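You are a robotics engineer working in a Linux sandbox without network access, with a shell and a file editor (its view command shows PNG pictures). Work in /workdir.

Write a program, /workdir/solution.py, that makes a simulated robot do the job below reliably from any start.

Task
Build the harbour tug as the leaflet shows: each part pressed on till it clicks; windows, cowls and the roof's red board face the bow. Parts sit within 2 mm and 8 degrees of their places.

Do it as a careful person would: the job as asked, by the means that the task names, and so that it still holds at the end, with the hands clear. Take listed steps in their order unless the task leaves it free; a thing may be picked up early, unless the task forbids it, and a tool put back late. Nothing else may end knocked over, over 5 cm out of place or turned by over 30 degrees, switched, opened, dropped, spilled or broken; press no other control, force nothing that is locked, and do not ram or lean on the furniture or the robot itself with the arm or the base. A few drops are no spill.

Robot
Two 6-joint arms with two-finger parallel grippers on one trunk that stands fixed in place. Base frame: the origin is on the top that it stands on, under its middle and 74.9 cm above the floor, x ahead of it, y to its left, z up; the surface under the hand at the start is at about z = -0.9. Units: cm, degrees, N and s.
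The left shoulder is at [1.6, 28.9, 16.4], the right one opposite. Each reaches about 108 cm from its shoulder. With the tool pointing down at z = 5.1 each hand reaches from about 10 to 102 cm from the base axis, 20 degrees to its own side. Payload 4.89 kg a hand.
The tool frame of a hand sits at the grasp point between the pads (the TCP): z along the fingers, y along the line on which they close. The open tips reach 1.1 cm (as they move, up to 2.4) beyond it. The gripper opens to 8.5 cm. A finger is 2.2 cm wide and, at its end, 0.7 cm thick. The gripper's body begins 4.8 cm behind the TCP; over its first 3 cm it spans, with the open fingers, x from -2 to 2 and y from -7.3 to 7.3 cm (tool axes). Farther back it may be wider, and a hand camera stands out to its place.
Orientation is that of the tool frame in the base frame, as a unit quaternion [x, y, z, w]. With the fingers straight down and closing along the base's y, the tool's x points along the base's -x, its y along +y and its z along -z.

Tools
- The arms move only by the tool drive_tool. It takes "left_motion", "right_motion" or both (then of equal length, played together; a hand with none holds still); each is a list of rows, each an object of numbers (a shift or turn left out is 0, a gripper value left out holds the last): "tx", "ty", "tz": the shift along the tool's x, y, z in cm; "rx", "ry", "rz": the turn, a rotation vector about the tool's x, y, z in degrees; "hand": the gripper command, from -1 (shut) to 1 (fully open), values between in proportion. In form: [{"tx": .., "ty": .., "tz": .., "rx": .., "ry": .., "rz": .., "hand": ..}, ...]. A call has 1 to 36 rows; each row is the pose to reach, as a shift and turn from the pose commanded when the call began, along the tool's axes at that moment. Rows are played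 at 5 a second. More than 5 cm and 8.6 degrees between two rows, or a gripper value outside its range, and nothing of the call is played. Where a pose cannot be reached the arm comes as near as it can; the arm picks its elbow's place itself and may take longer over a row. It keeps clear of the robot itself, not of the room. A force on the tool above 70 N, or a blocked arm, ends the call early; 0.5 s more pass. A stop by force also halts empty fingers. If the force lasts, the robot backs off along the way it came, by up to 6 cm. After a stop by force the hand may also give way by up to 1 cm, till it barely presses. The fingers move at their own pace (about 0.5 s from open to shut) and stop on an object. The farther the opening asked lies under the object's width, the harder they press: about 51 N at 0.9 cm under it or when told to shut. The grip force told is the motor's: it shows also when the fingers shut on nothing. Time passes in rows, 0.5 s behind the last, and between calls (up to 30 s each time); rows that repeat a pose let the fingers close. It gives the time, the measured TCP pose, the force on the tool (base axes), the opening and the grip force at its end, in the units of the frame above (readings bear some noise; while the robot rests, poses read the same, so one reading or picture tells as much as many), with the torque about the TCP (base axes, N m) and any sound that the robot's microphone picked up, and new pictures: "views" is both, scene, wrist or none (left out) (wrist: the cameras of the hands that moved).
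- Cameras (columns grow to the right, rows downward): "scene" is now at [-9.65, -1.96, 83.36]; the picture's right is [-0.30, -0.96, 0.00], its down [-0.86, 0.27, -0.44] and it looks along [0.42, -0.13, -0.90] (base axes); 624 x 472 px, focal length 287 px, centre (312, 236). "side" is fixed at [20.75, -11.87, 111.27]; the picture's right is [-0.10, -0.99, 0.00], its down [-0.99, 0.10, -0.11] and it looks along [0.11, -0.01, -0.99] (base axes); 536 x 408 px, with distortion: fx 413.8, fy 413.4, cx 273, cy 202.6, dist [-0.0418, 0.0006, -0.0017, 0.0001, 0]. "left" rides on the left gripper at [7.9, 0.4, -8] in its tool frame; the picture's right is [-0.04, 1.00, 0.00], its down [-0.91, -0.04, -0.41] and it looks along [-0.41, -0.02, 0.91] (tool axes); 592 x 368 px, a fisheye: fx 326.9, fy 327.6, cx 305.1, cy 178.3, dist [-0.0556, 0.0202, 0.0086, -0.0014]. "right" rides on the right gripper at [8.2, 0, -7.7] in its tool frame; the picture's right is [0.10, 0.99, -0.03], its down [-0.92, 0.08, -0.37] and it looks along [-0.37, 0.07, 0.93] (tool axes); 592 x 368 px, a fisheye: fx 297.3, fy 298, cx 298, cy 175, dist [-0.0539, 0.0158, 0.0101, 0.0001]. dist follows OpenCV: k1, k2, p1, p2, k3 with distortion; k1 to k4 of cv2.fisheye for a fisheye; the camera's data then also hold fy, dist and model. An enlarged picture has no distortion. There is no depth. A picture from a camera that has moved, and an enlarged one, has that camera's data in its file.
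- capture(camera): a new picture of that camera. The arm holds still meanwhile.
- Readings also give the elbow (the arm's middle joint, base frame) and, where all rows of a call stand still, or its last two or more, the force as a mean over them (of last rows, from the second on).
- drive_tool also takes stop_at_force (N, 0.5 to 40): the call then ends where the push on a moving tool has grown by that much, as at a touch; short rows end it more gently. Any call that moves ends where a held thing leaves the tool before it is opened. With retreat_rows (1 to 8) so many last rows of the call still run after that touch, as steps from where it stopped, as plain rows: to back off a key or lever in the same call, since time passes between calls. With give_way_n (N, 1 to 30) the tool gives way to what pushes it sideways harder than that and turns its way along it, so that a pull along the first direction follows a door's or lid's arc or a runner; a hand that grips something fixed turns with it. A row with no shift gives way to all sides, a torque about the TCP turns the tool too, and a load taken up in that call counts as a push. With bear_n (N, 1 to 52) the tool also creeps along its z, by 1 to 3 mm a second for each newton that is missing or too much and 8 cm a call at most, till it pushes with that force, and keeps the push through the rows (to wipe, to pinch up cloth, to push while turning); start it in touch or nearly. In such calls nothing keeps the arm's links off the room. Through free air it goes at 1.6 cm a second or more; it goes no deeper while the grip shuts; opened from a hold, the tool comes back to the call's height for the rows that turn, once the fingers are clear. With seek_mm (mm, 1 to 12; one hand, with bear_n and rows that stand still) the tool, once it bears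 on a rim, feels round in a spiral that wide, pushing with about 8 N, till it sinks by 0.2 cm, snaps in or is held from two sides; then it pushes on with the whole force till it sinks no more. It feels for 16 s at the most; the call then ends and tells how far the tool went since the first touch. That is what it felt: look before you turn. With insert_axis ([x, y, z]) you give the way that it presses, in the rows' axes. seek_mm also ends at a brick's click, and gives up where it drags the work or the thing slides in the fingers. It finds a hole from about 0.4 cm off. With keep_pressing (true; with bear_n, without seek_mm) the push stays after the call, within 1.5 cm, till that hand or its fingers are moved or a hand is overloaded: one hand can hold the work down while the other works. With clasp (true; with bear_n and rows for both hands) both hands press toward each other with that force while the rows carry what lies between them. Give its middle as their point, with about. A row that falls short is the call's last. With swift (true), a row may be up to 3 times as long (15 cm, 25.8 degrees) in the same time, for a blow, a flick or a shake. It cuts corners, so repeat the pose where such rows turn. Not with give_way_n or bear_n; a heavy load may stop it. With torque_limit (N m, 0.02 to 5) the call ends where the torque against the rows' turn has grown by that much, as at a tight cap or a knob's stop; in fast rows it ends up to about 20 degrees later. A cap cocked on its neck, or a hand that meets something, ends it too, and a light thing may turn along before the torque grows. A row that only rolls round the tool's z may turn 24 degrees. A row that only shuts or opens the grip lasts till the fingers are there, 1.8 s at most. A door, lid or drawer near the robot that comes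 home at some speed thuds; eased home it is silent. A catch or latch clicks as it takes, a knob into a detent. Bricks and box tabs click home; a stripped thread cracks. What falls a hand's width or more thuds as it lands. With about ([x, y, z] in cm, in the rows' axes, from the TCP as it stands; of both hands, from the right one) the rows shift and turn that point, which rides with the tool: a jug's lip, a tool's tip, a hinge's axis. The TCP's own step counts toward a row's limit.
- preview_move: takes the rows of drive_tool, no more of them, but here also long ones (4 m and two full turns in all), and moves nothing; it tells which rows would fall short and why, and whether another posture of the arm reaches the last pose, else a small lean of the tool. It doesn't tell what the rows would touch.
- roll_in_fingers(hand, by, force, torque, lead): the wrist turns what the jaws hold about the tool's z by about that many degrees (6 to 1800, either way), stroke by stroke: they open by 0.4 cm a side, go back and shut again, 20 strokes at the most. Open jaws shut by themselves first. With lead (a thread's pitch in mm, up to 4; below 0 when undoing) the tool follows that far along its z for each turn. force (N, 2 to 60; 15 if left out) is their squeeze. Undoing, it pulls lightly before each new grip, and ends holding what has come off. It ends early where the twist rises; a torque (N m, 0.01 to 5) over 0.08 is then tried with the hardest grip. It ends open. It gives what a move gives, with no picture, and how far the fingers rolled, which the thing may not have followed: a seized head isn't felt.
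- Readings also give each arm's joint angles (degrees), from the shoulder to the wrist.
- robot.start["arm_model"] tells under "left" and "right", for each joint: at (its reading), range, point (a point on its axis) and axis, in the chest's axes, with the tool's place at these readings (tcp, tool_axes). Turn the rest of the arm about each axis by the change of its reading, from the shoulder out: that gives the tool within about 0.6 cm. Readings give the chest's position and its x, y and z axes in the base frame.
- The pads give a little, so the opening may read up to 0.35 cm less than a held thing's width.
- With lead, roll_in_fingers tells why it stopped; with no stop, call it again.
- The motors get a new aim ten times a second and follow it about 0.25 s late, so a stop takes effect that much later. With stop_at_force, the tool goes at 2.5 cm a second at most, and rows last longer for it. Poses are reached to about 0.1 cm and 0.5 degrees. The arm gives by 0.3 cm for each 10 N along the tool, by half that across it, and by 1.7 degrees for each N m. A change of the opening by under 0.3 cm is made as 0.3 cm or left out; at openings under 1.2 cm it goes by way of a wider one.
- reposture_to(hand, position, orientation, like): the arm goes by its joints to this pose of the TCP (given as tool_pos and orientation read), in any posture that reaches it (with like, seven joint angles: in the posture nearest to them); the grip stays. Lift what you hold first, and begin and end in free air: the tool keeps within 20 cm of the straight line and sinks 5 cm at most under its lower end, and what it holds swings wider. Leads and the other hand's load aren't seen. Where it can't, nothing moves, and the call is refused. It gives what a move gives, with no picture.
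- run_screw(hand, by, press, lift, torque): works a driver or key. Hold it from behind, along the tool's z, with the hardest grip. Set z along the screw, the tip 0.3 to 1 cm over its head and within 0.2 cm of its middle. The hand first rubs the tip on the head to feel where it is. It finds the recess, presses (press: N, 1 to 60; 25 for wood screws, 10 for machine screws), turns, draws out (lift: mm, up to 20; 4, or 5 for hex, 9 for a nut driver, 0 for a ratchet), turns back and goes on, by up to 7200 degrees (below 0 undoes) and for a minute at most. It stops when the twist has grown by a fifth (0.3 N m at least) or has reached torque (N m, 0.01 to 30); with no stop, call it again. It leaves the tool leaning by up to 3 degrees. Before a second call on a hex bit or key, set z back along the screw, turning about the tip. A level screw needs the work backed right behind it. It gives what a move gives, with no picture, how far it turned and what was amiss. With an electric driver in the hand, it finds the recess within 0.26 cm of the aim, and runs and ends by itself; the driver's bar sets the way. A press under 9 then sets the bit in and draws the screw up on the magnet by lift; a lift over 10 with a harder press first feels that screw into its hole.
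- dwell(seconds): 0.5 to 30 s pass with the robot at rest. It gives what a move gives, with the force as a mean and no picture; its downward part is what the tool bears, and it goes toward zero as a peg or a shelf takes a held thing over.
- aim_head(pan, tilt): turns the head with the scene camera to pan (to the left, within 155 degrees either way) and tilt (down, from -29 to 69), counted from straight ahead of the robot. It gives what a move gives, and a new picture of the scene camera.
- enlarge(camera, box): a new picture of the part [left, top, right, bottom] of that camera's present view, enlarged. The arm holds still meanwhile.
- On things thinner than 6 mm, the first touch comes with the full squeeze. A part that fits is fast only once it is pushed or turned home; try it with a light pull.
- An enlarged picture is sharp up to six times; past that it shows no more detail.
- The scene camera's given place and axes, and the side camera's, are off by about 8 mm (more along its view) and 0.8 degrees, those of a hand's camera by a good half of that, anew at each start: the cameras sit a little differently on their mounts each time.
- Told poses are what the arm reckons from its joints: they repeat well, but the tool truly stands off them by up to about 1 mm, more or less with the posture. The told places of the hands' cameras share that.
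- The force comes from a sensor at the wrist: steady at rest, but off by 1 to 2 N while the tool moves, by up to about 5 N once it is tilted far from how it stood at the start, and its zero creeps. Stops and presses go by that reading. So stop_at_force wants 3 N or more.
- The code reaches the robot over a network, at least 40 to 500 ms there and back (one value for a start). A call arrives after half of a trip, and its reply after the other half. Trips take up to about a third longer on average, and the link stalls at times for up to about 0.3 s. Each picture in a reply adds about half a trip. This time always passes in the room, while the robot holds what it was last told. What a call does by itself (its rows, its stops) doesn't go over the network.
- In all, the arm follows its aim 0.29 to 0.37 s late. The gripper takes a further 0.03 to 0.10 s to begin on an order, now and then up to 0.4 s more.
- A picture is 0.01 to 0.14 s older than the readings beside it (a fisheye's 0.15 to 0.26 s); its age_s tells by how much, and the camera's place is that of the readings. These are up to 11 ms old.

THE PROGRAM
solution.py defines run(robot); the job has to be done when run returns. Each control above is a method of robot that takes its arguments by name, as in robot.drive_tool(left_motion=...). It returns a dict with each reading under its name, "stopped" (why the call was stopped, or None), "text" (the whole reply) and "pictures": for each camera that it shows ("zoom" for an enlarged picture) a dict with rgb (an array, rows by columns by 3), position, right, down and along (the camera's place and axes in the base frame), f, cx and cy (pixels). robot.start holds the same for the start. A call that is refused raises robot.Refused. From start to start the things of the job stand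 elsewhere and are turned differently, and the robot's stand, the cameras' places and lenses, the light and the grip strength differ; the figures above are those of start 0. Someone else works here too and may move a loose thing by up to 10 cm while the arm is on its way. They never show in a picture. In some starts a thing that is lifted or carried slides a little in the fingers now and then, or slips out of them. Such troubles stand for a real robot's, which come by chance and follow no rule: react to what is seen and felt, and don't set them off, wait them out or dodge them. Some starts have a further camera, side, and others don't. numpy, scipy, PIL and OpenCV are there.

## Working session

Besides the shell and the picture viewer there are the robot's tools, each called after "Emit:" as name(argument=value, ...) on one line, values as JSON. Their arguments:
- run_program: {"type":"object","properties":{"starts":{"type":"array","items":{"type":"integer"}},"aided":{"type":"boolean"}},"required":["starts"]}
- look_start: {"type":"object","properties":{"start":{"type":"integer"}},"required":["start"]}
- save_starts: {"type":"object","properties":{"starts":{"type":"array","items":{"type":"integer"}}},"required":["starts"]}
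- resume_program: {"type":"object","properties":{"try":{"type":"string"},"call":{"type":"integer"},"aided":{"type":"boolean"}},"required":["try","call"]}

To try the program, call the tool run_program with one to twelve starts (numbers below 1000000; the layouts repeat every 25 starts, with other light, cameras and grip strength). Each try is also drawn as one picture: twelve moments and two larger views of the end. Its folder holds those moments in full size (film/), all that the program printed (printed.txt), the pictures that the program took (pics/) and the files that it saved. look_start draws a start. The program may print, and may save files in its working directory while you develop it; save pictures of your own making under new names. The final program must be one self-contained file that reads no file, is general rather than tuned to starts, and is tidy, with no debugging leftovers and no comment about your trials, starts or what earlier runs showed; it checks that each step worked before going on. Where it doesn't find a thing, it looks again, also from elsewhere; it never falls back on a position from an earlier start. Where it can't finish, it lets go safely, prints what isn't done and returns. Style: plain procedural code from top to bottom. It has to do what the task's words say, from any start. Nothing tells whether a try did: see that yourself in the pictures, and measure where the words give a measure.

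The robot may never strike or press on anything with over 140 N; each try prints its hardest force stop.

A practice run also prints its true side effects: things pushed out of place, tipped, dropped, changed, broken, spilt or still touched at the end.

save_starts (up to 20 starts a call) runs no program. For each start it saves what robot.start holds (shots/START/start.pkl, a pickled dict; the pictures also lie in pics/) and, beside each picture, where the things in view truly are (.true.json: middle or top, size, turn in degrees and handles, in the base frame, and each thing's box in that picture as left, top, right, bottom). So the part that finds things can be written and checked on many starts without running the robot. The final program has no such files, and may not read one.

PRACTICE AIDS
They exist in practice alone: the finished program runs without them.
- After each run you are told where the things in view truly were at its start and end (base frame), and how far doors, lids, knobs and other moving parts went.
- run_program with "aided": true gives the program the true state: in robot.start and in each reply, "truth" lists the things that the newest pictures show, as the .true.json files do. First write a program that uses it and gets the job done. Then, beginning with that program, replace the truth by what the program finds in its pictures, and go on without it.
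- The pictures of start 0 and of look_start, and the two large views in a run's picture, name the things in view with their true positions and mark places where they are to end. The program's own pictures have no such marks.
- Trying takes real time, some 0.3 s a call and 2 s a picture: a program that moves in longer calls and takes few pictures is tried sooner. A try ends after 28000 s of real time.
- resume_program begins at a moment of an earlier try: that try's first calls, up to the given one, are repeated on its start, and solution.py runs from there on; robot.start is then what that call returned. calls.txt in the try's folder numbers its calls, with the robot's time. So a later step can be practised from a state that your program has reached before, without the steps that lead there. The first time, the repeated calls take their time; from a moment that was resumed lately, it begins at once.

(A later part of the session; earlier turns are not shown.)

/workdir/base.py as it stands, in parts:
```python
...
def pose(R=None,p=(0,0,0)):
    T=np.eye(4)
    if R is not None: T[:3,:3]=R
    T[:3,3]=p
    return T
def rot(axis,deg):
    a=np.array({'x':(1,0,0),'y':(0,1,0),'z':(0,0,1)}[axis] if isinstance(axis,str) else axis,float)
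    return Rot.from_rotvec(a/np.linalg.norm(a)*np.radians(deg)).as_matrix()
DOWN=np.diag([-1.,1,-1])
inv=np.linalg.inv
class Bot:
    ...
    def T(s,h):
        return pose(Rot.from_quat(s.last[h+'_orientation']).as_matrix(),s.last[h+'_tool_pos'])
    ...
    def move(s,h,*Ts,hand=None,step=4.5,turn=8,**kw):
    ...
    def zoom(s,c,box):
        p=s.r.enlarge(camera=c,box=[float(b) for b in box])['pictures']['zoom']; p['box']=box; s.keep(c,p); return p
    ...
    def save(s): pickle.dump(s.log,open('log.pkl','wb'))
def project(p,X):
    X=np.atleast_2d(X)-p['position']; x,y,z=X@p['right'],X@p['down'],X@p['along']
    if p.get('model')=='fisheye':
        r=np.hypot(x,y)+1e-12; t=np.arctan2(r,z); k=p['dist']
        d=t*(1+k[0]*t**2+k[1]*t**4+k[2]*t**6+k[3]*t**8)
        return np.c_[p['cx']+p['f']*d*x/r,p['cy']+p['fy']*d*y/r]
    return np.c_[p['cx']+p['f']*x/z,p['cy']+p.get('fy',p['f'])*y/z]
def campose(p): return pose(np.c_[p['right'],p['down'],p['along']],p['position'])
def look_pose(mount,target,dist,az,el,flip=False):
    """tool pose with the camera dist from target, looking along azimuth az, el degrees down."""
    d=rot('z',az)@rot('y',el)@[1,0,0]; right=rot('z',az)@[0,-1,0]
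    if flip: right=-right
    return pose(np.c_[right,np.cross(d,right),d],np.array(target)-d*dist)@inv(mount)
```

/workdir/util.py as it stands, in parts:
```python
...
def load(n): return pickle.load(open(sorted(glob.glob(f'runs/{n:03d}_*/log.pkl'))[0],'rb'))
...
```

View /workdir/pics/a.png

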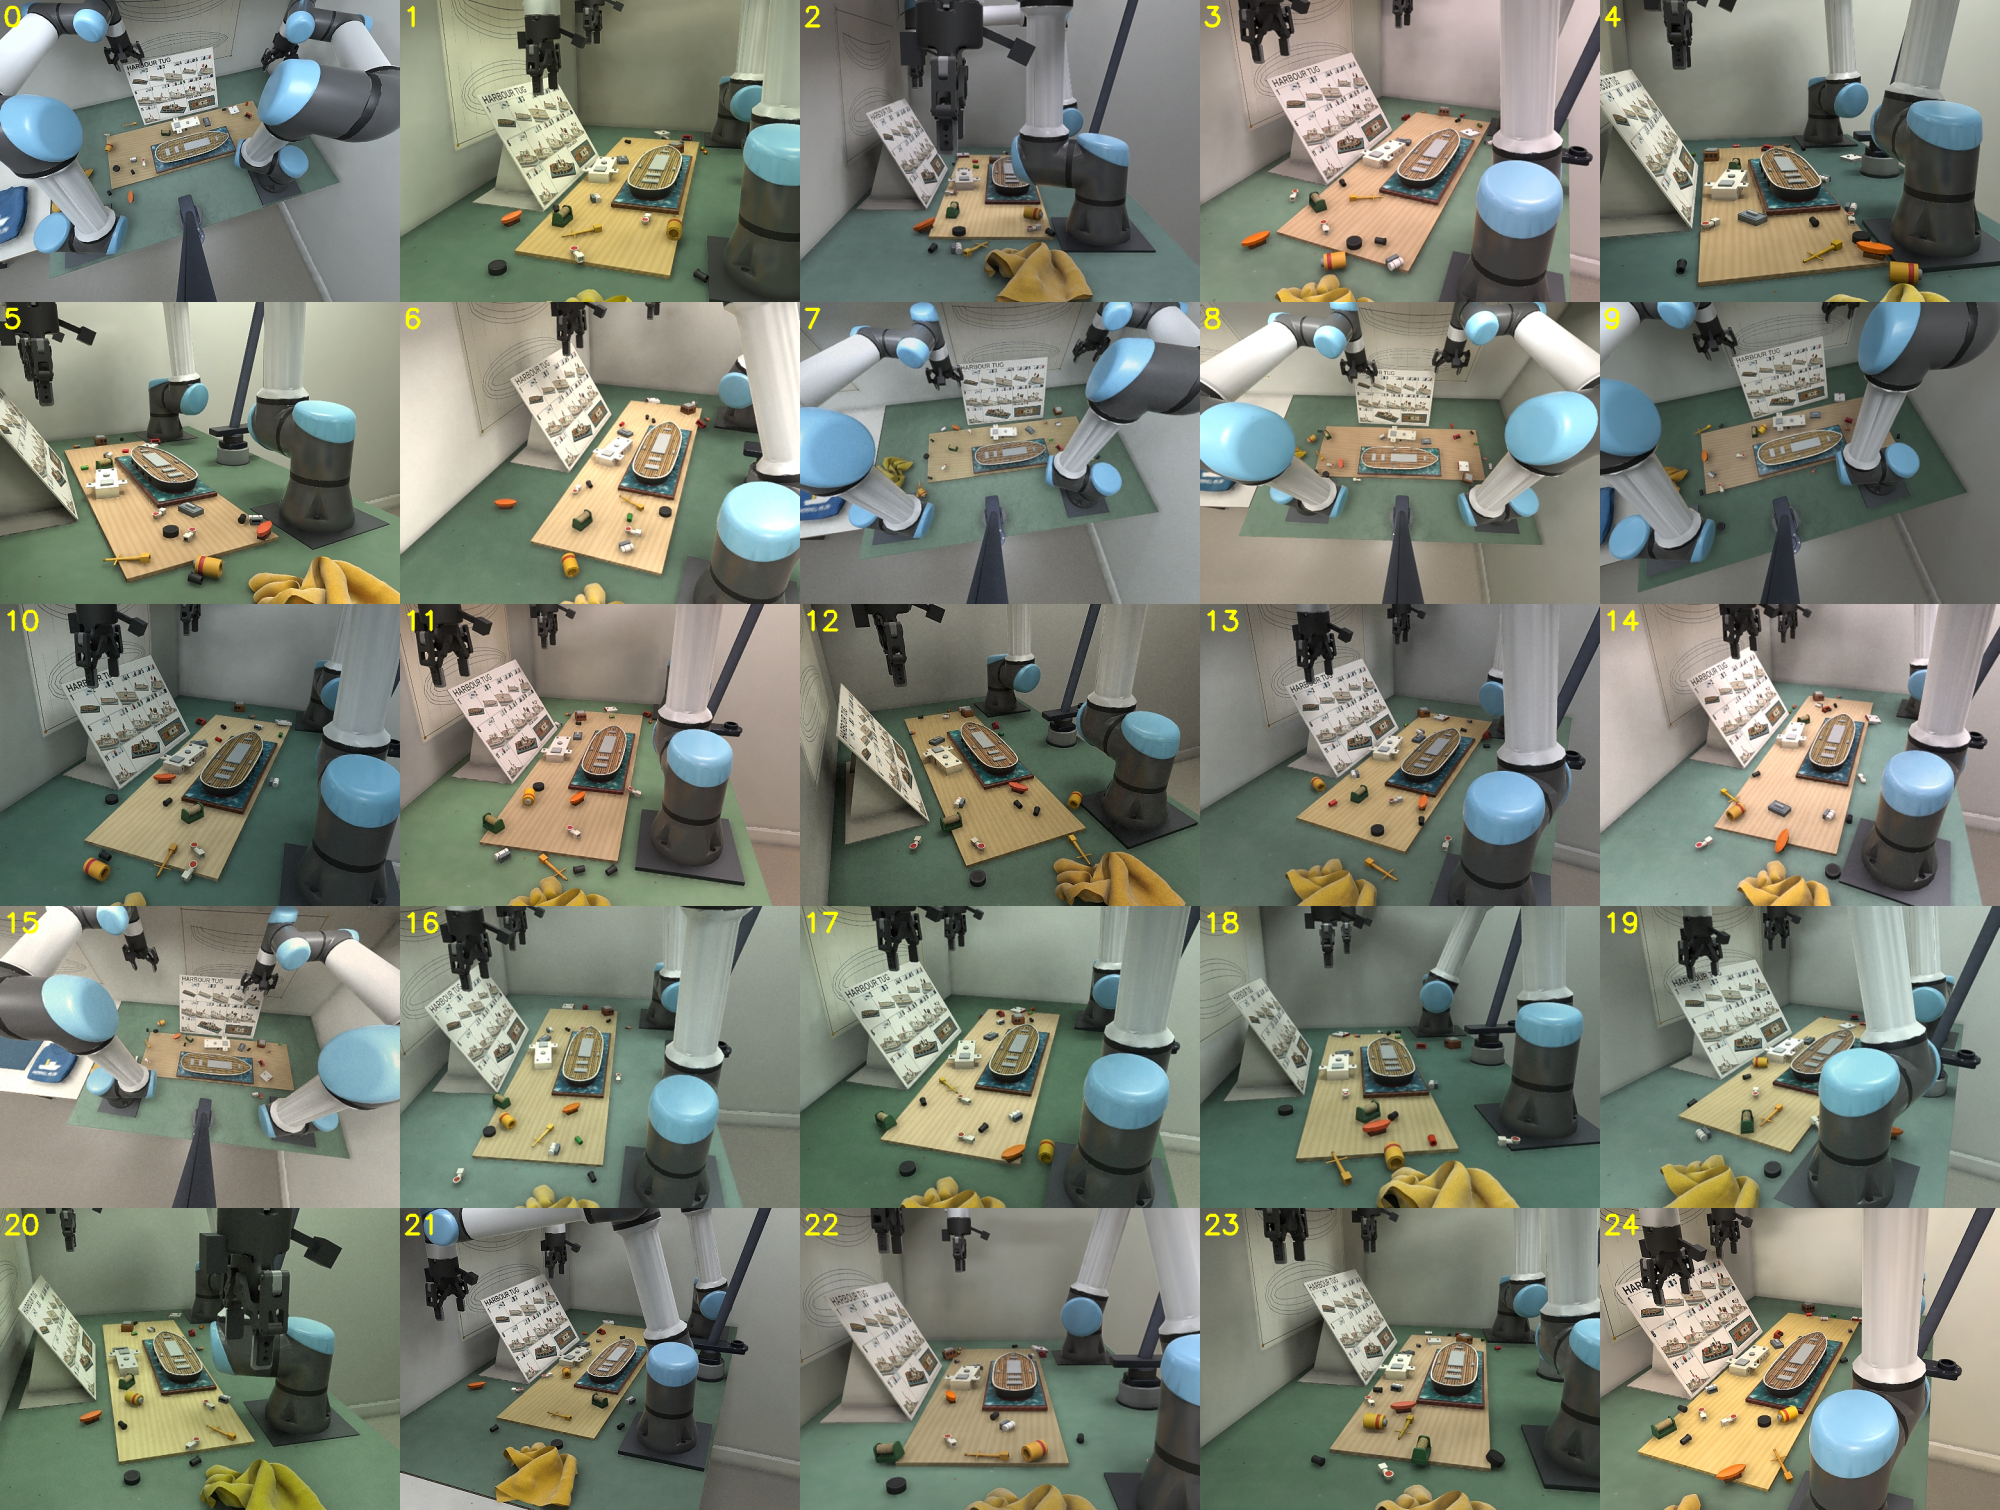

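```bash
cd /workdir && cat > kin.py <<'E'
SIDE={'left':1,'right':-1}
LIM=np.array([[-170,170],[-95,112],[2,164],[-66,273],[-170,170],[-175,175]])
def fk(h,q):
    m=SIDE[h]; A=rot('z',-m*q[0]); a=np.radians(q[1]); b=a+np.radians(q[2])
    B=rot('y',q[1]+q[2]-q[3]); R=A@B@rot('x',m*(q[4]-90))@rot('z',m*q[5])@DOWN
    w=np.array([42.5*np.sin(a)+39.2*np.sin(b),-13.4*m,42.5*np.cos(a)+39.2*np.cos(b)])+10*B[:,0]
    return pose(R,np.array([6,42*m,16.4])+A@w+24.2*R[:,2])
def ik(h,T):
    m=SIDE[h]; w=T[:3,3]-24.2*T[:3,2]-[6,42*m,16.4]
    r=np.hypot(w[0],w[1])
    if r<14: return None
    s=np.sqrt(r*r-13.4**2); psi=np.degrees(np.arctan2(w[1],w[0])-np.arctan2(-13.4*m,s))
    e=Rot.from_matrix(rot('z',-psi)@T[:3,:3]@DOWN).as_euler('YXZ',degrees=True)
    u=s-10*np.cos(np.radians(e[0])); v=w[2]+10*np.sin(np.radians(e[0]))
    c=(u*u+v*v-42.5**2-39.2**2)/(2*42.5*39.2)
    if abs(c)>1: return None
    el=np.arccos(c); sh=np.degrees(np.arctan2(u,v)-np.arctan2(39.2*np.sin(el),42.5+39.2*c)); el=np.degrees(el)
    q=np.array([-m*psi,sh,el,sh+el-e[0],90+m*e[1],m*e[2]])
    return q if np.all(q>LIM[:,0]+3) and np.all(q<LIM[:,1]-3) else None
def getq(b,h): return np.delete(np.array(b.last[h+'_joint angles']),2)
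def jmove(b,h,T,**kw):
    q0=getq(b,h); q1=ik(h,T)
    if q1 is None: print('no ik'); return None
    n=int(np.abs(q1-q0).max()/6)+1
    return b.move(h,*[fk(h,q0+(q1-q0)*i/n) for i in range(1,n+1)],**kw)
def zoom_at(b,h,M,X,rad):
    p=dict(b.r.start['pictures'][h]); C=b.T(h)@M[h]
    p.update(position=C[:3,3],right=C[:3,0],down=C[:3,1],along=C[:3,2])
    u=project(p,np.array(X,float))[0]; r=max(45,p['f']*rad/np.linalg.norm(X-C[:3,3]))
    return b.zoom(h,[max(0,u[0]-r),max(0,u[1]-r),min(592,u[0]+r),min(368,u[1]+r)])
E
cat base.py kin.py > /tmp/t.py; cat >> /tmp/t.py <<'E'
for s in range(25):
    st=pickle.load(open(f'/workdir/shots/{s}/start.pkl','rb'))
    o=[]
    for h in SIDE:
        q=np.delete(st['arm_model'][h]['at'],2); T=pose(Rot.from_quat(st[h+'_orientation']).as_matrix(),st[h+'_tool_pos'])
        p=st['pictures'][h]; M=inv(T)@campose(p)
        o+=[np.abs(fk(h,q)-T).max().round(2),np.abs(ik(h,T)-q).max().round(2),M[:3,3].round(1),Rot.from_matrix(M[:3,:3]).as_euler('ZXY',degrees=True).round(),p['f'],p['rgb'].shape[:2],p.get('model')[0]]
    print(s,*o)
E
python3 /tmp/t.py
```

```text
0 0.02 0.04 [ 7.8  0.6 -8. ] [ 92. -24.   0.] 326.9 (368, 592) f 0.0 0.02 [ 8.3  0.  -7.6] [ 85. -22.   2.] 297.3 (368, 592) f
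1 0.01 0.06 [ 7.3 -0.1 -7.6] [ 87. -23.  -1.] 295.1 (368, 592) f 0.02 0.03 [ 8.5  0.5 -7.9] [ 93. -24.  -3.] 296.2 (368, 592) f
2 0.02 0.02 [ 7.5  0.3 -8.1] [ 91. -27.  -3.] 304.1 (368, 592) f 0.02 0.04 [ 7.8 -0.  -7.6] [ 87. -27.   2.] 311.6 (368, 592) f
3 0.01 0.04 [ 7.8 -0.2 -8.1] [ 91. -22.  -3.] 308.5 (368, 592) f 0.02 0.04 [ 7.6  0.1 -7.7] [ 96. -24.   3.] 307.2 (368, 592) f
4 0.02 0.04 [ 7.6 -0.3 -7.9] [ 91. -26.  -2.] 307.9 (368, 592) f 0.02 0.04 [ 8.  -0.3 -8.1] [ 95. -30.  -1.] 306.9 (368, 592) f
5 0.0 0.07 [ 8.1  0.5 -8.3] [ 90. -22.   3.] 330.0 (368, 592) f 0.02 0.06 [ 8.4  0.4 -7.8] [ 89. -24.   3.] 320.6 (368, 592) f
6 0.02 0.01 [ 8.  -0.1 -7.7] [ 96. -23.  -1.] 324.5 (368, 592) f 0.02 0.07 [ 7.9  0.4 -7.7] [ 85. -28.  -2.] 310.7 (368, 592) f
7 0.01 0.07 [ 7.8  0.7 -7.7] [ 84. -24.  -0.] 302.4 (368, 592) f 0.01 0.05 [ 7.7  0.1 -8. ] [ 89. -28.  -2.] 315.5 (368, 592) f
8 0.01 0.08 [ 8.2  0.5 -7.9] [ 87. -25.  -0.] 292.6 (368, 592) f 0.01 0.05 [ 8.3  0.6 -8.2] [ 94. -29.   6.] 293.4 (368, 592) f
9 0.01 0.04 [ 7.6  0.4 -8. ] [ 84. -22.  -2.] 304.2 (368, 592) f 0.03 0.04 [ 7.6  0.3 -7.6] [ 86. -28.   0.] 298.6 (368, 592) f
10 0.02 0.05 [ 7.6  0.4 -8.2] [ 87. -30.  -1.] 310.6 (368, 592) f 0.01 0.06 [ 7.6  0.6 -7.7] [ 96. -26.   6.] 317.8 (368, 592) f
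11 0.01 0.03 [ 7.6 -0.5 -8.1] [ 96. -25.   3.] 293.7 (368, 592) f 0.01 0.05 [ 7.9  0.3 -8. ] [ 87. -23.  -2.] 312.5 (368, 592) f
12 0.01 0.06 [ 7.7  0.5 -7.9] [ 92. -28.   4.] 309.0 (368, 592) f 0.01 0.04 [ 7.6 -0.5 -7.9] [ 85. -26.  -6.] 287.0 (368, 592) f
13 0.04 0.06 [ 8.2 -0.3 -7.9] [ 90. -22.   0.] 325.3 (368, 592) f 0.05 0.06 [ 7.8  0.5 -7.6] [ 91. -25.  -3.] 318.2 (368, 592) f
14 0.03 0.03 [ 8.1  0.4 -7.7] [ 92. -28.  -1.] 314.3 (368, 592) f 0.03 0.05 [ 7.8 -0.2 -7.7] [ 90. -25.   2.] 326.0 (368, 592) f
15 0.01 0.06 [ 8.1  0.3 -8.1] [ 85. -27.  -0.] 325.2 (368, 592) f 0.01 0.05 [ 7.8  0.1 -7.7] [ 85. -24.  -4.] 312.4 (368, 592) f
16 0.03 0.05 [ 7.7  0.5 -7.7] [ 87. -30.  -1.] 320.1 (368, 592) f 0.01 0.1 [ 7.6  0.1 -7.6] [ 95. -27.  -1.] 305.3 (368, 592) f
17 0.01 0.06 [ 7.7  0.7 -8.2] [ 89. -27.  -2.] 304.9 (368, 592) f 0.01 0.1 [ 8.3 -0.3 -8. ] [ 93. -27.   1.] 310.5 (368, 592) f
18 0.02 0.07 [ 8.  -0.1 -7.7] [ 85. -30.  -0.] 322.5 (368, 592) f 0.03 0.06 [ 8.2 -0.4 -8.1] [ 87. -21.  -5.] 309.0 (368, 592) f
19 0.05 0.07 [ 7.6  0.4 -8. ] [ 84. -27.  -0.] 310.5 (368, 592) f 0.03 0.08 [ 8.2 -0.3 -8. ] [ 95. -22.   5.] 327.5 (368, 592) f
20 0.01 0.07 [ 7.9  0.1 -7.7] [ 85. -28.  -4.] 297.9 (368, 592) f 0.01 0.05 [ 7.9  0.5 -7.6] [ 94. -25.   1.] 314.2 (368, 592) f
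21 0.01 0.03 [ 7.6  0.4 -7.8] [ 87. -22.  -5.] 319.5 (368, 592) f 0.02 0.06 [ 8.7 -0.1 -8.1] [ 84. -27.  -2.] 312.0 (368, 592) f
22 0.02 0.09 [ 7.8 -0.1 -7.8] [ 88. -28.  -2.] 290.1 (368, 592) f 0.01 0.06 [ 8.4  0.2 -7.8] [ 87. -30.  -1.] 308.8 (368, 592) f
23 0.02 0.04 [ 7.6  0.6 -8.2] [ 85. -29.  -4.] 302.5 (368, 592) f 0.01 0.04 [ 8.   0.6 -7.8] [ 89. -22.  -2.] 313.6 (368, 592) f
24 0.02 0.05 [ 8.3 -0.3 -7.8] [ 95. -25.   2.] 306.9 (368, 592) f 0.02 0.06 [ 7.6  0.3 -7.7] [ 83. -27.  -5.] 304.1 (368, 592) f
```

```bash
cd /workdir && cat > ex.py <<'E'
def run(robot):
    b=Bot(robot)
    M={h:inv(b.T(h))@campose(robot.start['pictures'][h]) for h in('left','right')}
    PARK={h:pose(DOWN,[42,52*SIDE[h],38]) for h in SIDE}
    for h in SIDE:
        T=b.T(h); T[2,3]=38; b.move(h,T)
        jmove(b,h,PARK[h])
    for h in SIDE:
        m=SIDE[h]
        for x,y in ((48,44),(22,44),(20,15),(48,15)):
            for el in (90,80,70,60):
                T=look_pose(M[h],[x,y*m,0],46,0,180-el,True)
                q=ik(h,T)
                if q is not None and q[2]<125: break
            print(x,y,el)
            jmove(b,h,T)
            p=robot.start['pictures'][h]; r=p['f']*0.43
            b.zoom(h,[p['cx']-r,p['cy']-r,p['cx']+r,p['cy']+r])
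        if h=='left':
            jmove(b,h,look_pose(M[h],[60,0,13],50,0,45,True))
            b.zoom(h,[p['cx']-170,p['cy']-120,p['cx']+170,p['cy']+100])
        jmove(b,h,PARK[h])
    b.save()
E
cat base.py kin.py ex.py > solution.py
```

```text
(no output)
```

Emit:
run_program(starts=[0,1,2,4,5,9])

```text
start 0: the program ran to its end; ended at 47 s after 24 calls; force stops 0; side effects: none; picture: runs/006_start0/film.png
truly, at the start (base frame, cm): deckhouse middle [45.8, -10.0, 1.6], turned 90.0 degrees; towing winch middle [44.0, 1.2, 1.5], turned -19.0 degrees; engine hatch middle [44.8, -21.5, 0.9], turned -90.0 degrees; lifeboat middle [16.0, 23.3, 0.2], turned -96.0 degrees; anchor windlass middle [41.8, -44.5, 0.9], turned 127.0 degrees; wheelhouse middle [18.6, -52.6, 0.7], turned 163.0 degrees; wheelhouse roof middle [48.1, -38.4, 0.8], turned 2.0 degrees; signal mast middle [55.9, 19.3, -0.4], turned 80.0 degrees; roof beacon middle [30.5, -48.5, 0.7], turned -158.0 degrees; smokestack middle [43.8, 30.2, 1.4], turned -85.0 degrees; smokestack crown middle [31.6, 28.2, 0.6], turned 159.0 degrees; bollard middle [20.8, 32.7, -0.2], turned -64.0 degrees; bollard middle [27.5, 20.8, 0.7], turned -72.0 degrees; bollard middle [49.8, -33.4, 0.7], turned -179.0 degrees; life raft middle [33.8, 19.6, 0.7], turned 85.0 degrees; life raft middle [25.1, -48.7, 0.7], turned 45.0 degrees
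truly, at the end (base frame, cm): deckhouse middle [45.8, -10.0, 1.6], turned 90.0 degrees; towing winch middle [44.0, 1.2, 1.5], turned -19.0 degrees; engine hatch middle [44.8, -21.5, 0.9], turned -90.0 degrees; lifeboat middle [16.0, 23.3, 0.2], turned -96.0 degrees; anchor windlass middle [41.8, -44.5, 0.9], turned 127.0 degrees; wheelhouse middle [18.6, -52.6, 0.7], turned 163.0 degrees; wheelhouse roof middle [48.1, -38.4, 0.8], turned 2.0 degrees; signal mast middle [55.9, 19.3, -0.4], turned 80.0 degrees; roof beacon middle [30.5, -48.5, 0.7], turned -158.0 degrees; smokestack middle [43.8, 30.2, 1.4], turned -85.0 degrees; smokestack crown middle [31.6, 28.2, 0.6], turned 159.0 degrees; bollard middle [20.8, 32.7, -0.2], turned -64.0 degrees; bollard middle [27.5, 20.8, 0.7], turned -72.0 degrees; bollard middle [49.8, -33.4, 0.7], turned -179.0 degrees; life raft middle [33.8, 19.6, 0.7], turned 85.0 degrees; life raft middle [25.1, -48.7, 0.7], turned 45.0 degrees
left err [0.01 0.02 0.06] [0. 0. 0.] [18.7, 24.1, 0.0, 55.6, 79.7, 90.0, 18.7] 1.5
STOP stopped in row 11 (left hand): the arm was blocked (hand on something outside); the commanded pose is now the measured one
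left err [-17.94 -19.41  -2.79] [0. 0. 0.] [-4.3, 6.0, 0.0, 74.7, 80.6, 89.9, -4.3] 4.5
right err [ 0.06 -0.02 -0.06] [ 0.11 -0.11  0.  ] [-33.1, -10.9, 0.0, 94.9, 84.1, 90.0, -33.1] 6.2
right err [-0.01 -0.05  0.04] [ 0.   -0.23 -0.  ] [-36.6, -19.2, 0.0, 101.0, 81.9, 89.9, -36.6] 7.7
48 44 90
STOP stopped in row 2 (left hand): the arm was blocked (forearm on something outside); the commanded pose is now the measured one
left err [ -4.61 -11.09  -7.93] [ -0.14 -23.54   2.64] [-4.3, 5.9, 0.0, 74.8, 80.2, 90.6, -4.6] 9.1
22 44 90
STOP stopped in row 3 (left hand): the arm was blocked; the commanded pose is now the measured one
left err [-27.3  -12.94 -17.7 ] [ -0.62 -22.74   3.14] [-3.3, 5.0, 0.0, 76.2, 79.8, 91.0, -4.1] 12.0
20 15 90
left err [ 0.05 -0.04 -0.01] [-0.29  0.02 -0.06] [24.6, -15.9, 0.0, 99.8, 61.6, 80.5, 25.2] 15.9
48 15 90
left err [-0.04  0.05 -0.05] [0.27 0.03 0.06] [13.4, 17.0, 0.0, 66.2, 59.7, 84.3, 14.6] 20.1
left err [ 0.01 -0.    0.05] [ 0.01 -0.08  0.01] [47.9, -5.1, 0.0, 87.8, 97.2, 105.4, 48.3] 23.3
left err [ 0.09 -0.04 -0.02] [ 0.    0.   -0.11] [-36.6, -19.2, 0.0, 100.8, 81.6, 90.0, -36.5] 28.5
48 44 90
right err [ 0.01  0.01 -0.  ] [ 0.03 -0.28 -0.28] [-16.3, 7.8, 0.0, 77.3, 64.8, 97.7, -9.8] 30.9
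22 44 90
right err [ 0.07  0.13 -0.07] [-0.17  0.1   0.26] [-30.8, -29.7, 0.0, 107.6, 59.7, 102.5, -23.2] 34.2
20 15 90
right err [ 0.02 -0.    0.01] [0.19 0.08 0.21] [23.6, -16.4, 0.0, 99.5, 62.1, 83.4, 27.8] 38.0
48 15 90
right err [-0.    0.07  0.11] [0.08 0.31 0.18] [13.1, 17.0, 0.0, 65.9, 60.8, 87.0, 18.0] 42.2
right err [-0.26 -0.08  0.11] [-0.23 -0.11 -0.34] [-36.5, -18.8, 0.0, 100.8, 82.0, 89.8, -36.9] 46.5

start 1: the program ran to its end; ended at 42 s after 24 calls; force stops 0; side effects: none; picture: runs/006_start1/film.png
truly, at the start (base frame, cm): deckhouse middle [43.4, 3.4, 1.9], turned 93.0 degrees; towing winch middle [44.9, 33.6, 1.8], turned 170.0 degrees; engine hatch middle [40.1, -8.0, 1.2], turned 19.0 degrees; lifeboat middle [55.7, 34.8, 0.5], turned 158.0 degrees; anchor windlass middle [22.1, -39.7, 0.3], turned 80.0 degrees; wheelhouse middle [25.3, -20.9, 1.9], turned -117.0 degrees; wheelhouse roof middle [32.0, -47.2, 0.3], turned -52.0 degrees; signal mast middle [39.6, 37.5, 0.8], turned 32.0 degrees; roof beacon middle [23.7, -32.1, 1.0], turned -57.0 degrees; smokestack middle [22.1, 34.0, 1.8], turned -85.0 degrees; smokestack crown middle [50.4, 51.2, 0.1], turned 98.0 degrees; bollard middle [17.1, 46.2, 0.1], turned 51.0 degrees; bollard middle [47.7, 29.4, 1.0], turned 26.0 degrees; bollard middle [42.2, -28.7, 1.0], turned -126.0 degrees; life raft middle [40.8, 21.7, 1.0], turned -62.0 degrees; life raft middle [29.7, -38.6, 0.1], turned -58.0 degrees
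truly, at the end (base frame, cm): deckhouse middle [43.4, 3.4, 1.9], turned 93.0 degrees; towing winch middle [44.9, 33.6, 1.8], turned 170.0 degrees; engine hatch middle [40.1, -8.0, 1.2], turned 19.0 degrees; lifeboat middle [55.7, 34.8, 0.5], turned 158.0 degrees; anchor windlass middle [22.1, -39.7, 0.3], turned 80.0 degrees; wheelhouse middle [25.3, -20.9, 1.9], turned -117.0 degrees; wheelhouse roof middle [32.0, -47.2, 0.3], turned -52.0 degrees; signal mast middle [39.6, 37.5, 0.8], turned 32.0 degrees; roof beacon middle [23.7, -32.1, 1.0], turned -57.0 degrees; smokestack middle [22.1, 34.0, 1.8], turned -85.0 degrees; smokestack crown middle [50.4, 51.2, 0.1], turned 98.0 degrees; bollard middle [17.1, 46.2, 0.1], turned 51.0 degrees; bollard middle [47.7, 29.4, 1.0], turned 26.0 degrees; bollard middle [42.2, -28.7, 1.0], turned -126.0 degrees; life raft middle [40.8, 21.7, 1.0], turned -62.0 degrees; life raft middle [29.7, -38.6, 0.1], turned -58.0 degrees
left err [ 0.03 -0.01  0.01] [ 0.11 -0.11 -0.11] [9.5, -0.2, 0.0, 85.4, 85.4, 90.1, 9.5] 1.4
left err [-0.02  0.05 -0.04] [ 0.11 -0.23  0.  ] [-36.7, -19.1, 0.0, 100.8, 81.7, 89.8, -36.6] 4.2
right err [0.01 0.01 0.  ] [0. 0. 0.] [9.2, -0.4, 0.0, 85.5, 85.2, 90.0, 9.2] 5.3
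STOP stopped in row 9 (right hand): the arm was blocked (forearm on something outside); the commanded pose is now the measured one
right err [-6.31 11.12 -0.51] [-0.46  0.   -0.34] [-17.2, -11.9, 0.0, 95.0, 83.0, 89.6, -17.5] 8.5
48 44 90
left err [-0.03 -0.05 -0.03] [-0.17  0.07 -0.04] [-15.3, 7.3, 0.0, 77.5, 62.5, 97.3, -16.9] 10.6
22 44 90
left err [0.01 0.03 0.02] [ 0.18 -0.17 -0.09] [-30.1, -30.7, 0.0, 107.8, 57.4, 102.4, -31.0] 13.1
20 15 90
left err [ 0.19 -0.02  0.  ] [-0.09 -0.16  0.09] [25.4, -16.3, 0.0, 99.1, 61.2, 81.5, 20.6] 16.3
48 15 90
left err [-0.16  0.02  0.12] [0.14 0.06 0.14] [13.9, 16.9, 0.0, 65.9, 59.7, 85.6, 9.9] 19.9
left err [ 0.02 -0.04 -0.11] [-0.09  0.07  0.14] [49.1, -4.9, 0.0, 86.8, 95.5, 107.0, 44.4] 22.5
left err [ 0.07 -0.04  0.09] [ 0.11 -0.    0.11] [-36.6, -19.3, 0.0, 101.0, 81.8, 89.9, -36.7] 26.7
48 44 90
STOP stopped in row 4 (right hand): the arm was blocked (forearm on something outside); the commanded pose is now the measured one
right err [ 3.14  3.65 -1.16] [  1.85 -13.95   0.92] [-14.7, -3.5, 0.0, 86.8, 73.7, 91.1, -17.3] 28.9
22 44 90
STOP stopped in row 4 (right hand): the arm was blocked; the commanded pose is now the measured one
right err [-16.57   1.13  -9.78] [  2.14 -11.86   0.93] [-17.6, -8.3, 0.0, 90.9, 71.1, 92.5, -20.1] 30.7
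20 15 90
right err [-0.04  0.04 -0.15] [-0.01 -0.07 -0.1 ] [22.9, -16.2, 0.0, 100.3, 63.1, 78.9, 16.9] 34.7
48 15 90
right err [-0.08 -0.11  0.11] [-0.22  0.14  0.33] [12.5, 17.2, 0.0, 66.6, 61.2, 82.5, 7.6] 38.3
STOP stopped in row 12 (right hand): the arm was blocked; the commanded pose is now the measured one
right err [-8.21 13.65 -0.4 ] [-5.97  8.15 -2.41] [-14.9, -4.0, 0.0, 86.6, 73.1, 86.5, -17.5] 42.3

start 2: the program ran to its end; ended at 45 s after 24 calls; force stops 0; side effects: none; picture: runs/006_start2/film.png
truly, at the start (base frame, cm): deckhouse middle [40.7, 3.8, 2.1], turned 95.0 degrees; towing winch middle [41.6, 32.2, 1.9], turned -8.0 degrees; engine hatch middle [41.8, -8.9, 1.3], turned -164.0 degrees; lifeboat middle [47.3, 41.0, 1.1], turned 124.0 degrees; wheelhouse middle [30.5, -21.1, 2.1], turned -173.0 degrees; wheelhouse roof middle [43.9, -34.4, 1.2], turned 100.0 degrees; signal mast middle [34.5, 50.3, 0.0], turned -124.0 degrees; roof beacon middle [46.8, -23.3, 0.2], turned -86.0 degrees; smokestack middle [20.7, 34.6, 1.9], turned 172.0 degrees; smokestack crown middle [39.0, 43.8, 1.0], turned 109.0 degrees; bollard middle [17.8, 44.5, 1.1], turned 32.0 degrees; bollard middle [44.0, 51.2, 0.3], turned -16.0 degrees; life raft middle [38.9, 51.3, 0.3], turned -81.0 degrees; life raft middle [26.2, -41.5, 0.3], turned 84.0 degrees; cowl ventilator middle [21.4, 42.0, 1.0], turned 33.0 degrees; cowl ventilator middle [43.6, 15.8, 1.0], turned -173.0 degrees
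truly, at the end (base frame, cm): deckhouse middle [40.7, 3.8, 2.1], turned 95.0 degrees; towing winch middle [41.6, 32.2, 1.9], turned -8.0 degrees; engine hatch middle [41.8, -8.9, 1.3], turned -164.0 degrees; lifeboat middle [47.3, 41.0, 1.1], turned 124.0 degrees; anchor windlass middle [20.9, -41.1, 0.4], turned 26.0 degrees; wheelhouse middle [30.5, -21.1, 2.1], turned -173.0 degrees; wheelhouse roof middle [43.9, -34.4, 1.2], turned 100.0 degrees; signal mast middle [34.5, 50.3, 0.0], turned -124.0 degrees; roof beacon middle [46.8, -23.3, 0.2], turned -86.0 degrees; smokestack middle [20.7, 34.6, 1.9], turned 172.0 degrees; smokestack crown middle [39.0, 43.8, 1.0], turned 109.0 degrees; bollard middle [17.8, 44.5, 1.1], turned 32.0 degrees; bollard middle [44.0, 51.2, 0.3], turned -16.0 degrees; bollard middle [12.9, -26.9, 0.3], turned 155.0 degrees; life raft middle [38.9, 51.3, 0.3], turned -81.0 degrees; life raft middle [26.2, -41.5, 0.3], turned 84.0 degrees
left err [-0.01 -0.01  0.  ] [0. 0. 0.] [-70.3, 3.0, 0.0, 82.0, 85.1, 90.0, -70.3] 1.2
left err [ 0.07 -0.02  0.  ] [-0.11 -0.   -0.  ] [-36.5, -19.2, 0.0, 100.9, 81.7, 90.1, -36.5] 4.6
right err [-0.02  0.01 -0.01] [0. 0. 0.] [11.8, 10.2, 0.0, 74.0, 84.2, 90.0, 11.8] 5.9
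STOP stopped in row 12 (right hand): the arm was blocked; the commanded pose is now the measured one
right err [-8.34  9.9  -1.16] [-0.57 -0.11 -0.34] [-18.0, -9.0, 0.0, 91.7, 82.6, 89.4, -18.4] 9.8
48 44 90
left err [-0.02 -0.02  0.04] [-0.23 -0.26  0.18] [-15.1, 8.4, 0.0, 77.6, 60.5, 99.6, -11.4] 11.7
22 44 90
left err [ 0.07 -0.05 -0.13] [ 0.1  -0.03  0.27] [-28.9, -29.3, 0.0, 108.3, 56.1, 105.1, -24.2] 14.3
20 15 90
left err [-0.18 -0.04  0.  ] [ 0.15  0.34 -0.42] [24.6, -14.6, 0.0, 99.3, 58.4, 81.4, 24.8] 17.4
48 15 90
left err [-0.04 -0.   -0.07] [ 0.05 -0.03  0.02] [13.9, 18.3, 0.0, 64.9, 56.1, 86.4, 14.8] 21.1
left err [ 0.01  0.01 -0.01] [-0.16 -0.07  0.12] [47.7, -4.0, 0.0, 86.0, 92.0, 105.2, 49.1] 23.8
left err [ 0.07 -0.    0.11] [ 0.23 -0.11 -0.11] [-36.8, -19.3, 0.0, 101.1, 81.8, 89.8, -36.7] 28.1
48 44 90
STOP stopped in row 4 (right hand): the arm was blocked (forearm on something outside); the commanded pose is now the measured one
right err [ 1.85  2.82 -1.64] [ -2.59 -17.48  -2.  ] [-15.7, -2.9, 0.0, 86.4, 74.9, 92.6, -14.2] 30.2
22 44 90
right err [-0.01  0.03  0.07] [-0.27 -0.19  0.07] [-29.8, -28.7, 0.0, 107.7, 56.5, 104.5, -23.6] 33.5
20 15 90
right err [ 0.05 -0.06  0.08] [ 0.35  0.15 -0.02] [23.8, -15.0, 0.0, 98.9, 58.2, 81.7, 25.1] 36.6
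48 15 90
right err [0.05 0.02 0.01] [ 0.09 -0.09  0.04] [13.4, 18.2, 0.0, 64.4, 56.2, 86.1, 15.7] 40.3
STOP stopped in row 12 (right hand): the arm was blocked; the commanded pose is now the measured one
right err [-7.03 12.12 -0.55] [-5.05  8.84  0.57] [-16.6, -5.3, 0.0, 87.4, 72.2, 87.7, -16.2] 44.5

start 4: the program ran to its end; ended at 39 s after 24 calls; force stops 0; side effects: none; picture: runs/006_start4/film.png
truly, at the start (base frame, cm): deckhouse middle [40.7, 10.2, 1.8], turned 77.0 degrees; towing winch middle [39.4, -5.9, 1.6], turned 165.0 degrees; engine hatch middle [37.0, 29.4, 1.0], turned -139.0 degrees; lifeboat middle [18.9, 47.1, 1.2], turned 58.0 degrees; anchor windlass middle [28.5, -26.0, 1.0], turned 54.0 degrees; wheelhouse middle [45.9, -18.5, 1.8], turned 87.0 degrees; wheelhouse roof middle [3.5, -14.9, 0.1], turned -152.0 degrees; signal mast middle [26.9, 45.1, 0.6], turned 31.0 degrees; roof beacon middle [21.3, -30.9, 0.8], turned -56.0 degrees; smokestack middle [16.6, 53.5, 0.7], turned 159.0 degrees; smokestack crown middle [19.2, 41.4, 0.7], turned -179.0 degrees; bollard middle [25.8, 33.5, 0.8], turned -175.0 degrees; bollard middle [48.7, 44.7, -0.1], turned -1.0 degrees; bollard middle [16.0, -29.3, -0.1], turned 0.0 degrees; life raft middle [16.2, 25.9, -0.1], turned -115.0 degrees; life raft middle [16.9, 5.1, -0.1], turned 127.0 degrees
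truly, at the end (base frame, cm): deckhouse middle [40.7, 10.2, 1.8], turned 77.0 degrees; towing winch middle [39.4, -5.9, 1.6], turned 165.0 degrees; engine hatch middle [37.0, 29.4, 1.0], turned -139.0 degrees; lifeboat middle [18.9, 47.1, 1.2], turned 58.0 degrees; anchor windlass middle [28.5, -26.0, 1.0], turned 54.0 degrees; wheelhouse middle [45.9, -18.5, 1.8], turned 87.0 degrees; wheelhouse roof middle [3.5, -14.9, 0.1], turned -152.0 degrees; signal mast middle [26.9, 45.1, 0.6], turned 31.0 degrees; roof beacon middle [21.3, -30.9, 0.8], turned -56.0 degrees; smokestack middle [16.6, 53.5, 0.7], turned 159.0 degrees; smokestack crown middle [19.2, 41.4, 0.7], turned -179.0 degrees; bollard middle [25.8, 33.5, 0.8], turned -175.0 degrees; bollard middle [48.7, 44.7, -0.1], turned -1.0 degrees; bollard middle [16.0, -29.3, -0.1], turned 0.0 degrees; life raft middle [16.2, 25.9, -0.1], turned -115.0 degrees; life raft middle [16.9, 5.1, -0.1], turned 127.0 degrees
left err [ 0.02 -0.02  0.02] [ 0.   -0.11  0.  ] [0.0, -9.2, 0.0, 93.6, 84.4, 90.0, 0.0] 1.2
left err [ 0.05  0.06 -0.04] [ 0.23 -0.11  0.  ] [-36.8, -19.1, 0.0, 100.7, 81.5, 89.8, -36.8] 3.5
right err [0.01 0.01 0.05] [0. 0. 0.] [15.8, 6.5, 0.0, 78.3, 84.8, 90.0, 15.8] 4.5
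STOP stopped in row 11 (right hand): the arm was blocked (forearm on something outside); the commanded pose is now the measured one
right err [-9.63 15.96 -1.05] [-0.34 -0.11 -0.23] [-9.7, -6.7, 0.0, 89.8, 83.2, 89.7, -9.9] 8.2
48 44 90
left err [-0.05 -0.03 -0.05] [-0.09  0.06  0.12] [-15.9, 8.6, 0.0, 76.9, 60.4, 98.4, -12.7] 10.3
22 44 90
left err [ 0.06 -0.08  0.1 ] [ 0.05 -0.16  0.03] [-30.5, -29.5, 0.0, 108.4, 56.6, 104.2, -26.3] 12.8
20 15 90
left err [-0.08 -0.01 -0.09] [-0.1  -0.16 -0.36] [23.7, -15.7, 0.0, 99.6, 59.1, 81.3, 23.5] 16.0
48 15 90
left err [-0.09  0.01  0.18] [0.21 0.2  0.31] [13.0, 17.5, 0.0, 66.0, 57.3, 85.3, 13.1] 19.6
left err [-0.01 -0.1  -0.02] [-0.23 -0.07  0.29] [47.3, -5.1, 0.0, 87.1, 93.8, 104.8, 47.6] 22.2
STOP stopped in row 7 (left hand): the arm was blocked; the commanded pose is now the measured one
left err [ -2.02 -36.02  -3.65] [ -6.2  -11.72  -1.03] [23.1, -9.5, 0.0, 91.5, 90.4, 100.4, 23.3] 24.4
48 44 90
STOP stopped in row 3 (right hand): the arm was blocked; the commanded pose is now the measured one
right err [ 0.29  7.07 -2.94] [  2.28 -25.37   4.45] [-9.0, -4.2, 0.0, 87.9, 79.2, 90.4, -9.9] 26.5
22 44 90
STOP stopped in row 4 (right hand): the arm was blocked (forearm on something outside); the commanded pose is now the measured one
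right err [-19.07   3.65 -13.84] [  2.67 -22.24   3.81] [-11.4, -7.6, 0.0, 90.9, 75.9, 91.6, -13.0] 28.1
20 15 90
right err [-0.06 -0.02 -0.05] [ 0.05 -0.16  0.38] [24.3, -13.9, 0.0, 99.6, 58.6, 77.2, 16.1] 31.7
48 15 90
right err [-0.12  0.03  0.13] [0.02 0.06 0.02] [13.9, 19.6, 0.0, 64.2, 54.7, 82.2, 6.2] 35.2
STOP stopped in row 10 (right hand): the arm was blocked (forearm on something outside); the commanded pose is now the measured one
right err [-9.07 19.6   0.31] [-7.83 15.08 -4.03] [-7.7, 2.2, 0.0, 80.9, 66.8, 84.9, -12.4] 39.0

start 5: the program ran to its end; ended at 41 s after 24 calls; force stops 0; side effects: none; picture: runs/006_start5/film.png
truly, at the start (base frame, cm): deckhouse middle [41.0, 6.4, 2.3], turned 78.0 degrees; towing winch middle [38.2, -8.5, 2.2], turned -74.0 degrees; engine hatch middle [28.9, 29.3, 1.6], turned 15.0 degrees; lifeboat middle [21.5, 44.8, 1.8], turned -59.0 degrees; anchor windlass middle [14.4, -30.8, 0.7], turned 80.0 degrees; wheelhouse middle [32.1, -41.5, 1.4], turned 176.0 degrees; wheelhouse roof middle [19.0, -24.6, 1.5], turned 45.0 degrees; signal mast middle [46.1, 40.9, 1.1], turned -32.0 degrees; roof beacon middle [41.0, -39.9, 0.5], turned 0.0 degrees; smokestack middle [35.7, 49.1, 1.2], turned 44.0 degrees; smokestack crown middle [36.3, 36.1, 1.3], turned -65.0 degrees; bollard middle [21.8, 38.1, 1.4], turned 136.0 degrees; bollard middle [38.2, 50.1, 0.5], turned 35.0 degrees; bollard middle [23.6, -43.2, 0.5], turned 164.0 degrees; life raft middle [19.7, 39.7, 1.4], turned -27.0 degrees; life raft middle [34.4, -20.3, 1.4], turned -124.0 degrees
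truly, at the end (base frame, cm): deckhouse middle [41.0, 6.4, 2.3], turned 78.0 degrees; towing winch middle [38.2, -8.5, 2.2], turned -74.0 degrees; engine hatch middle [28.9, 29.3, 1.6], turned 15.0 degrees; lifeboat middle [21.5, 44.8, 1.8], turned -59.0 degrees; anchor windlass middle [14.4, -30.8, 0.7], turned 80.0 degrees; wheelhouse middle [32.1, -41.5, 1.4], turned 176.0 degrees; wheelhouse roof middle [19.0, -24.6, 1.5], turned 45.0 degrees; signal mast middle [46.1, 40.9, 1.1], turned -32.0 degrees; roof beacon middle [41.0, -39.9, 0.5], turned 0.0 degrees; smokestack middle [35.7, 49.1, 1.2], turned 44.0 degrees; smokestack crown middle [36.3, 36.1, 1.3], turned -65.0 degrees; bollard middle [21.8, 38.1, 1.4], turned 136.0 degrees; bollard middle [38.2, 50.1, 0.5], turned 35.0 degrees; bollard middle [23.6, -43.2, 0.5], turned 164.0 degrees; life raft middle [19.7, 39.7, 1.4], turned -27.0 degrees; life raft middle [34.4, -20.3, 1.4], turned -124.0 degrees
left err [ 0.01  0.01 -0.03] [ 0.11 -0.11  0.  ] [4.6, 0.6, 0.0, 84.5, 85.1, 89.9, 4.7] 1.3
left err [ 0.01 -0.01  0.01] [ 0.34 -0.11  0.  ] [-36.7, -19.1, 0.0, 100.9, 81.6, 89.7, -36.7] 4.0
right err [ 0.05 -0.04  0.05] [ 0.   -0.11  0.  ] [16.0, 6.7, 0.0, 78.1, 84.9, 90.0, 16.0] 5.3
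STOP stopped in row 13 (right hand): the arm was blocked (forearm on something outside); the commanded pose is now the measured one
right err [-7.61 11.56 -0.89] [-0.34 -0.11 -0.69] [-16.1, -10.0, 0.0, 92.9, 82.9, 89.6, -16.8] 9.2
48 44 90
left err [0.06 0.06 0.02] [-0.03 -0.19 -0.32] [-16.2, 7.1, 0.0, 78.7, 64.4, 93.4, -16.1] 11.9
22 44 90
left err [-0.04  0.07 -0.09] [0.09 0.29 0.27] [-31.0, -30.0, 0.0, 108.1, 57.6, 98.7, -30.5] 15.0
20 15 90
left err [0.02 0.02 0.07] [-0.55 -0.18 -0.07] [24.5, -17.0, 0.0, 101.1, 65.4, 79.3, 21.9] 17.9
48 15 90
left err [ 0.02  0.08 -0.03] [ 0.53 -0.18  0.37] [13.1, 15.8, 0.0, 68.3, 63.8, 82.2, 10.7] 21.1
left err [-0.06 -0.11  0.01] [-0.16  0.16 -0.06] [48.0, -5.2, 0.0, 88.6, 101.2, 105.3, 43.8] 23.6
left err [ 0.07 -0.02  0.04] [-0.   -0.23 -0.11] [-36.6, -19.3, 0.0, 101.0, 81.8, 89.9, -36.5] 27.8
48 44 90
STOP stopped in row 3 (right hand): the arm was blocked; the commanded pose is now the measured one
right err [ 3.01  3.22 -1.57] [ -2.56 -17.83  -1.17] [-16.0, -5.1, 0.0, 88.8, 77.6, 92.0, -15.7] 29.0
22 44 90
STOP stopped in row 2 (right hand): the arm was blocked; the commanded pose is now the measured one
right err [-19.74   3.37 -11.69] [ -2.28 -16.93  -1.37] [-16.3, -6.0, 0.0, 89.7, 76.9, 92.6, -16.1] 30.1
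20 15 90
right err [-0.01 -0.06 -0.02] [ 0.13 -0.25  0.23] [23.6, -15.6, 0.0, 99.5, 60.8, 83.1, 23.7] 33.8
48 15 90
right err [-0.14  0.09  0.15] [-0.41  0.22 -0.49] [13.1, 18.1, 0.0, 65.2, 58.9, 86.7, 13.3] 37.0
STOP stopped in row 11 (right hand): the arm was blocked; the commanded pose is now the measured one
right err [-7.82 13.46 -0.59] [-3.9   9.64  0.11] [-14.1, -3.6, 0.0, 85.7, 71.8, 88.5, -14.0] 40.7

start 9: the program ran to its end; ended at 38 s after 24 calls; force stops 0; side effects: none; picture: runs/006_start9/film.png
truly, at the start (base frame, cm): deckhouse middle [42.4, -12.5, 1.8], turned 79.0 degrees; towing winch middle [41.7, 4.2, 1.7], turned 81.0 degrees; engine hatch middle [43.4, -25.7, 1.1], turned 164.0 degrees; lifeboat middle [35.8, 27.1, 1.3], turned -93.0 degrees; anchor windlass middle [36.2, -40.3, 1.1], turned -40.0 degrees; wheelhouse middle [47.2, -58.5, 1.5], turned -20.0 degrees; wheelhouse roof middle [50.5, -41.0, 0.6], turned -20.0 degrees; signal mast middle [50.5, 27.5, -0.2], turned 103.0 degrees; roof beacon middle [16.8, -16.5, 0.0], turned 128.0 degrees; smokestack middle [42.2, 0.1, 1.6], turned 45.0 degrees; smokestack crown middle [5.2, 24.6, -0.1], turned 45.0 degrees; bollard middle [20.5, 30.6, 0.0], turned 98.0 degrees; bollard middle [50.4, 18.8, 0.0], turned 31.0 degrees; bollard middle [22.0, -59.5, 0.0], turned 52.0 degrees; life raft middle [26.7, 25.2, 0.9], turned -140.0 degrees; cowl ventilator middle [32.0, 12.0, 0.8], turned -104.0 degrees
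truly, at the end (base frame, cm): deckhouse middle [42.4, -12.5, 1.8], turned 79.0 degrees; towing winch middle [41.7, 4.2, 1.7], turned 81.0 degrees; engine hatch middle [43.4, -25.7, 1.1], turned 164.0 degrees; lifeboat middle [35.8, 27.1, 1.3], turned -93.0 degrees; anchor windlass middle [36.2, -40.3, 1.1], turned -40.0 degrees; wheelhouse middle [47.2, -58.5, 1.5], turned -20.0 degrees; wheelhouse roof middle [50.5, -41.0, 0.6], turned -20.0 degrees; signal mast middle [50.5, 27.5, -0.2], turned 103.0 degrees; roof beacon middle [16.8, -16.5, 0.0], turned 128.0 degrees; smokestack middle [42.2, 0.1, 1.6], turned 45.0 degrees; smokestack crown middle [5.2, 24.6, -0.1], turned 45.0 degrees; bollard middle [20.5, 30.6, 0.0], turned 98.0 degrees; bollard middle [50.4, 18.8, 0.0], turned 31.0 degrees; bollard middle [22.0, -59.5, 0.0], turned 52.0 degrees; life raft middle [26.7, 25.2, 0.9], turned -140.0 degrees; life raft middle [20.7, -41.3, 0.9], turned 115.0 degrees
left err [ 0.04  0.   -0.03] [ 0.   -0.11  0.  ] [18.9, 24.3, 0.0, 55.3, 79.7, 90.0, 18.9] 1.4
STOP stopped in row 4 (left hand): the arm was blocked (forearm on something outside); the commanded pose is now the measured one
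left err [-22.22 -39.03  -0.72] [0.11 0.   0.34] [14.5, 20.7, 0.0, 59.4, 80.1, 89.9, 14.2] 2.7
right err [ 0.05 -0.01 -0.03] [ 0.   -0.11  0.  ] [-11.7, 13.5, 0.0, 69.9, 83.5, 90.0, -11.7] 3.9
right err [ 0.01 -0.01 -0.04] [-0.11 -0.23  0.  ] [-36.7, -19.2, 0.0, 100.9, 81.8, 89.8, -36.7] 6.5
48 44 90
STOP stopped in row 2 (left hand): the arm was blocked (forearm on something outside); the commanded pose is now the measured one
left err [-12.74 -28.58  -8.18] [  0.58 -21.8   -4.72] [14.4, 20.4, 0.0, 60.0, 79.7, 90.0, 13.3] 7.7
22 44 90
STOP stopped in row 3 (left hand): the arm was blocked (forearm on something outside); the commanded pose is now the measured one
left err [-36.02 -25.28 -17.46] [ -0.06 -20.97  -4.26] [14.0, 19.4, 0.0, 61.6, 79.4, 90.2, 12.4] 9.1
20 15 90
left err [ 0.04 -0.02 -0.08] [-0.1  -0.11  0.14] [26.8, -15.3, 0.0, 99.0, 62.7, 82.0, 19.3] 12.9
48 15 90
left err [-0.06  0.08  0.11] [ 0.12  0.24 -0.28] [14.8, 17.0, 0.0, 66.2, 60.8, 86.1, 8.6] 16.4
left err [ 0.    0.13 -0.08] [ 0.23 -0.03  0.07] [49.6, -4.0, 0.0, 86.6, 96.4, 108.2, 42.3] 19.1
left err [ 0.05 -0.06 -0.03] [ 0.11 -0.11 -0.  ] [-36.6, -19.2, 0.0, 100.8, 81.6, 89.9, -36.6] 23.5
48 44 90
right err [ 0.03  0.03 -0.07] [ 0.23  0.13 -0.09] [-16.5, 9.4, 0.0, 75.7, 58.2, 97.8, -10.4] 25.3
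22 44 90
right err [-0.07  0.1   0.1 ] [-0.14 -0.32 -0.06] [-31.5, -28.5, 0.0, 107.7, 55.2, 103.8, -24.2] 27.8
20 15 90
right err [-0.05 -0.02 -0.04] [ 0.12  0.03 -0.12] [22.3, -16.0, 0.0, 99.7, 57.8, 79.9, 24.3] 30.7
48 15 90
right err [-0.11 -0.19  0.09] [-0.26  0.15  0.02] [12.1, 17.6, 0.0, 65.5, 55.8, 84.2, 15.1] 34.2
right err [ 0.14  0.04 -0.15] [-0.23 -0.11  0.34] [-36.8, -19.3, 0.0, 100.8, 81.4, 89.8, -36.4] 37.7
```

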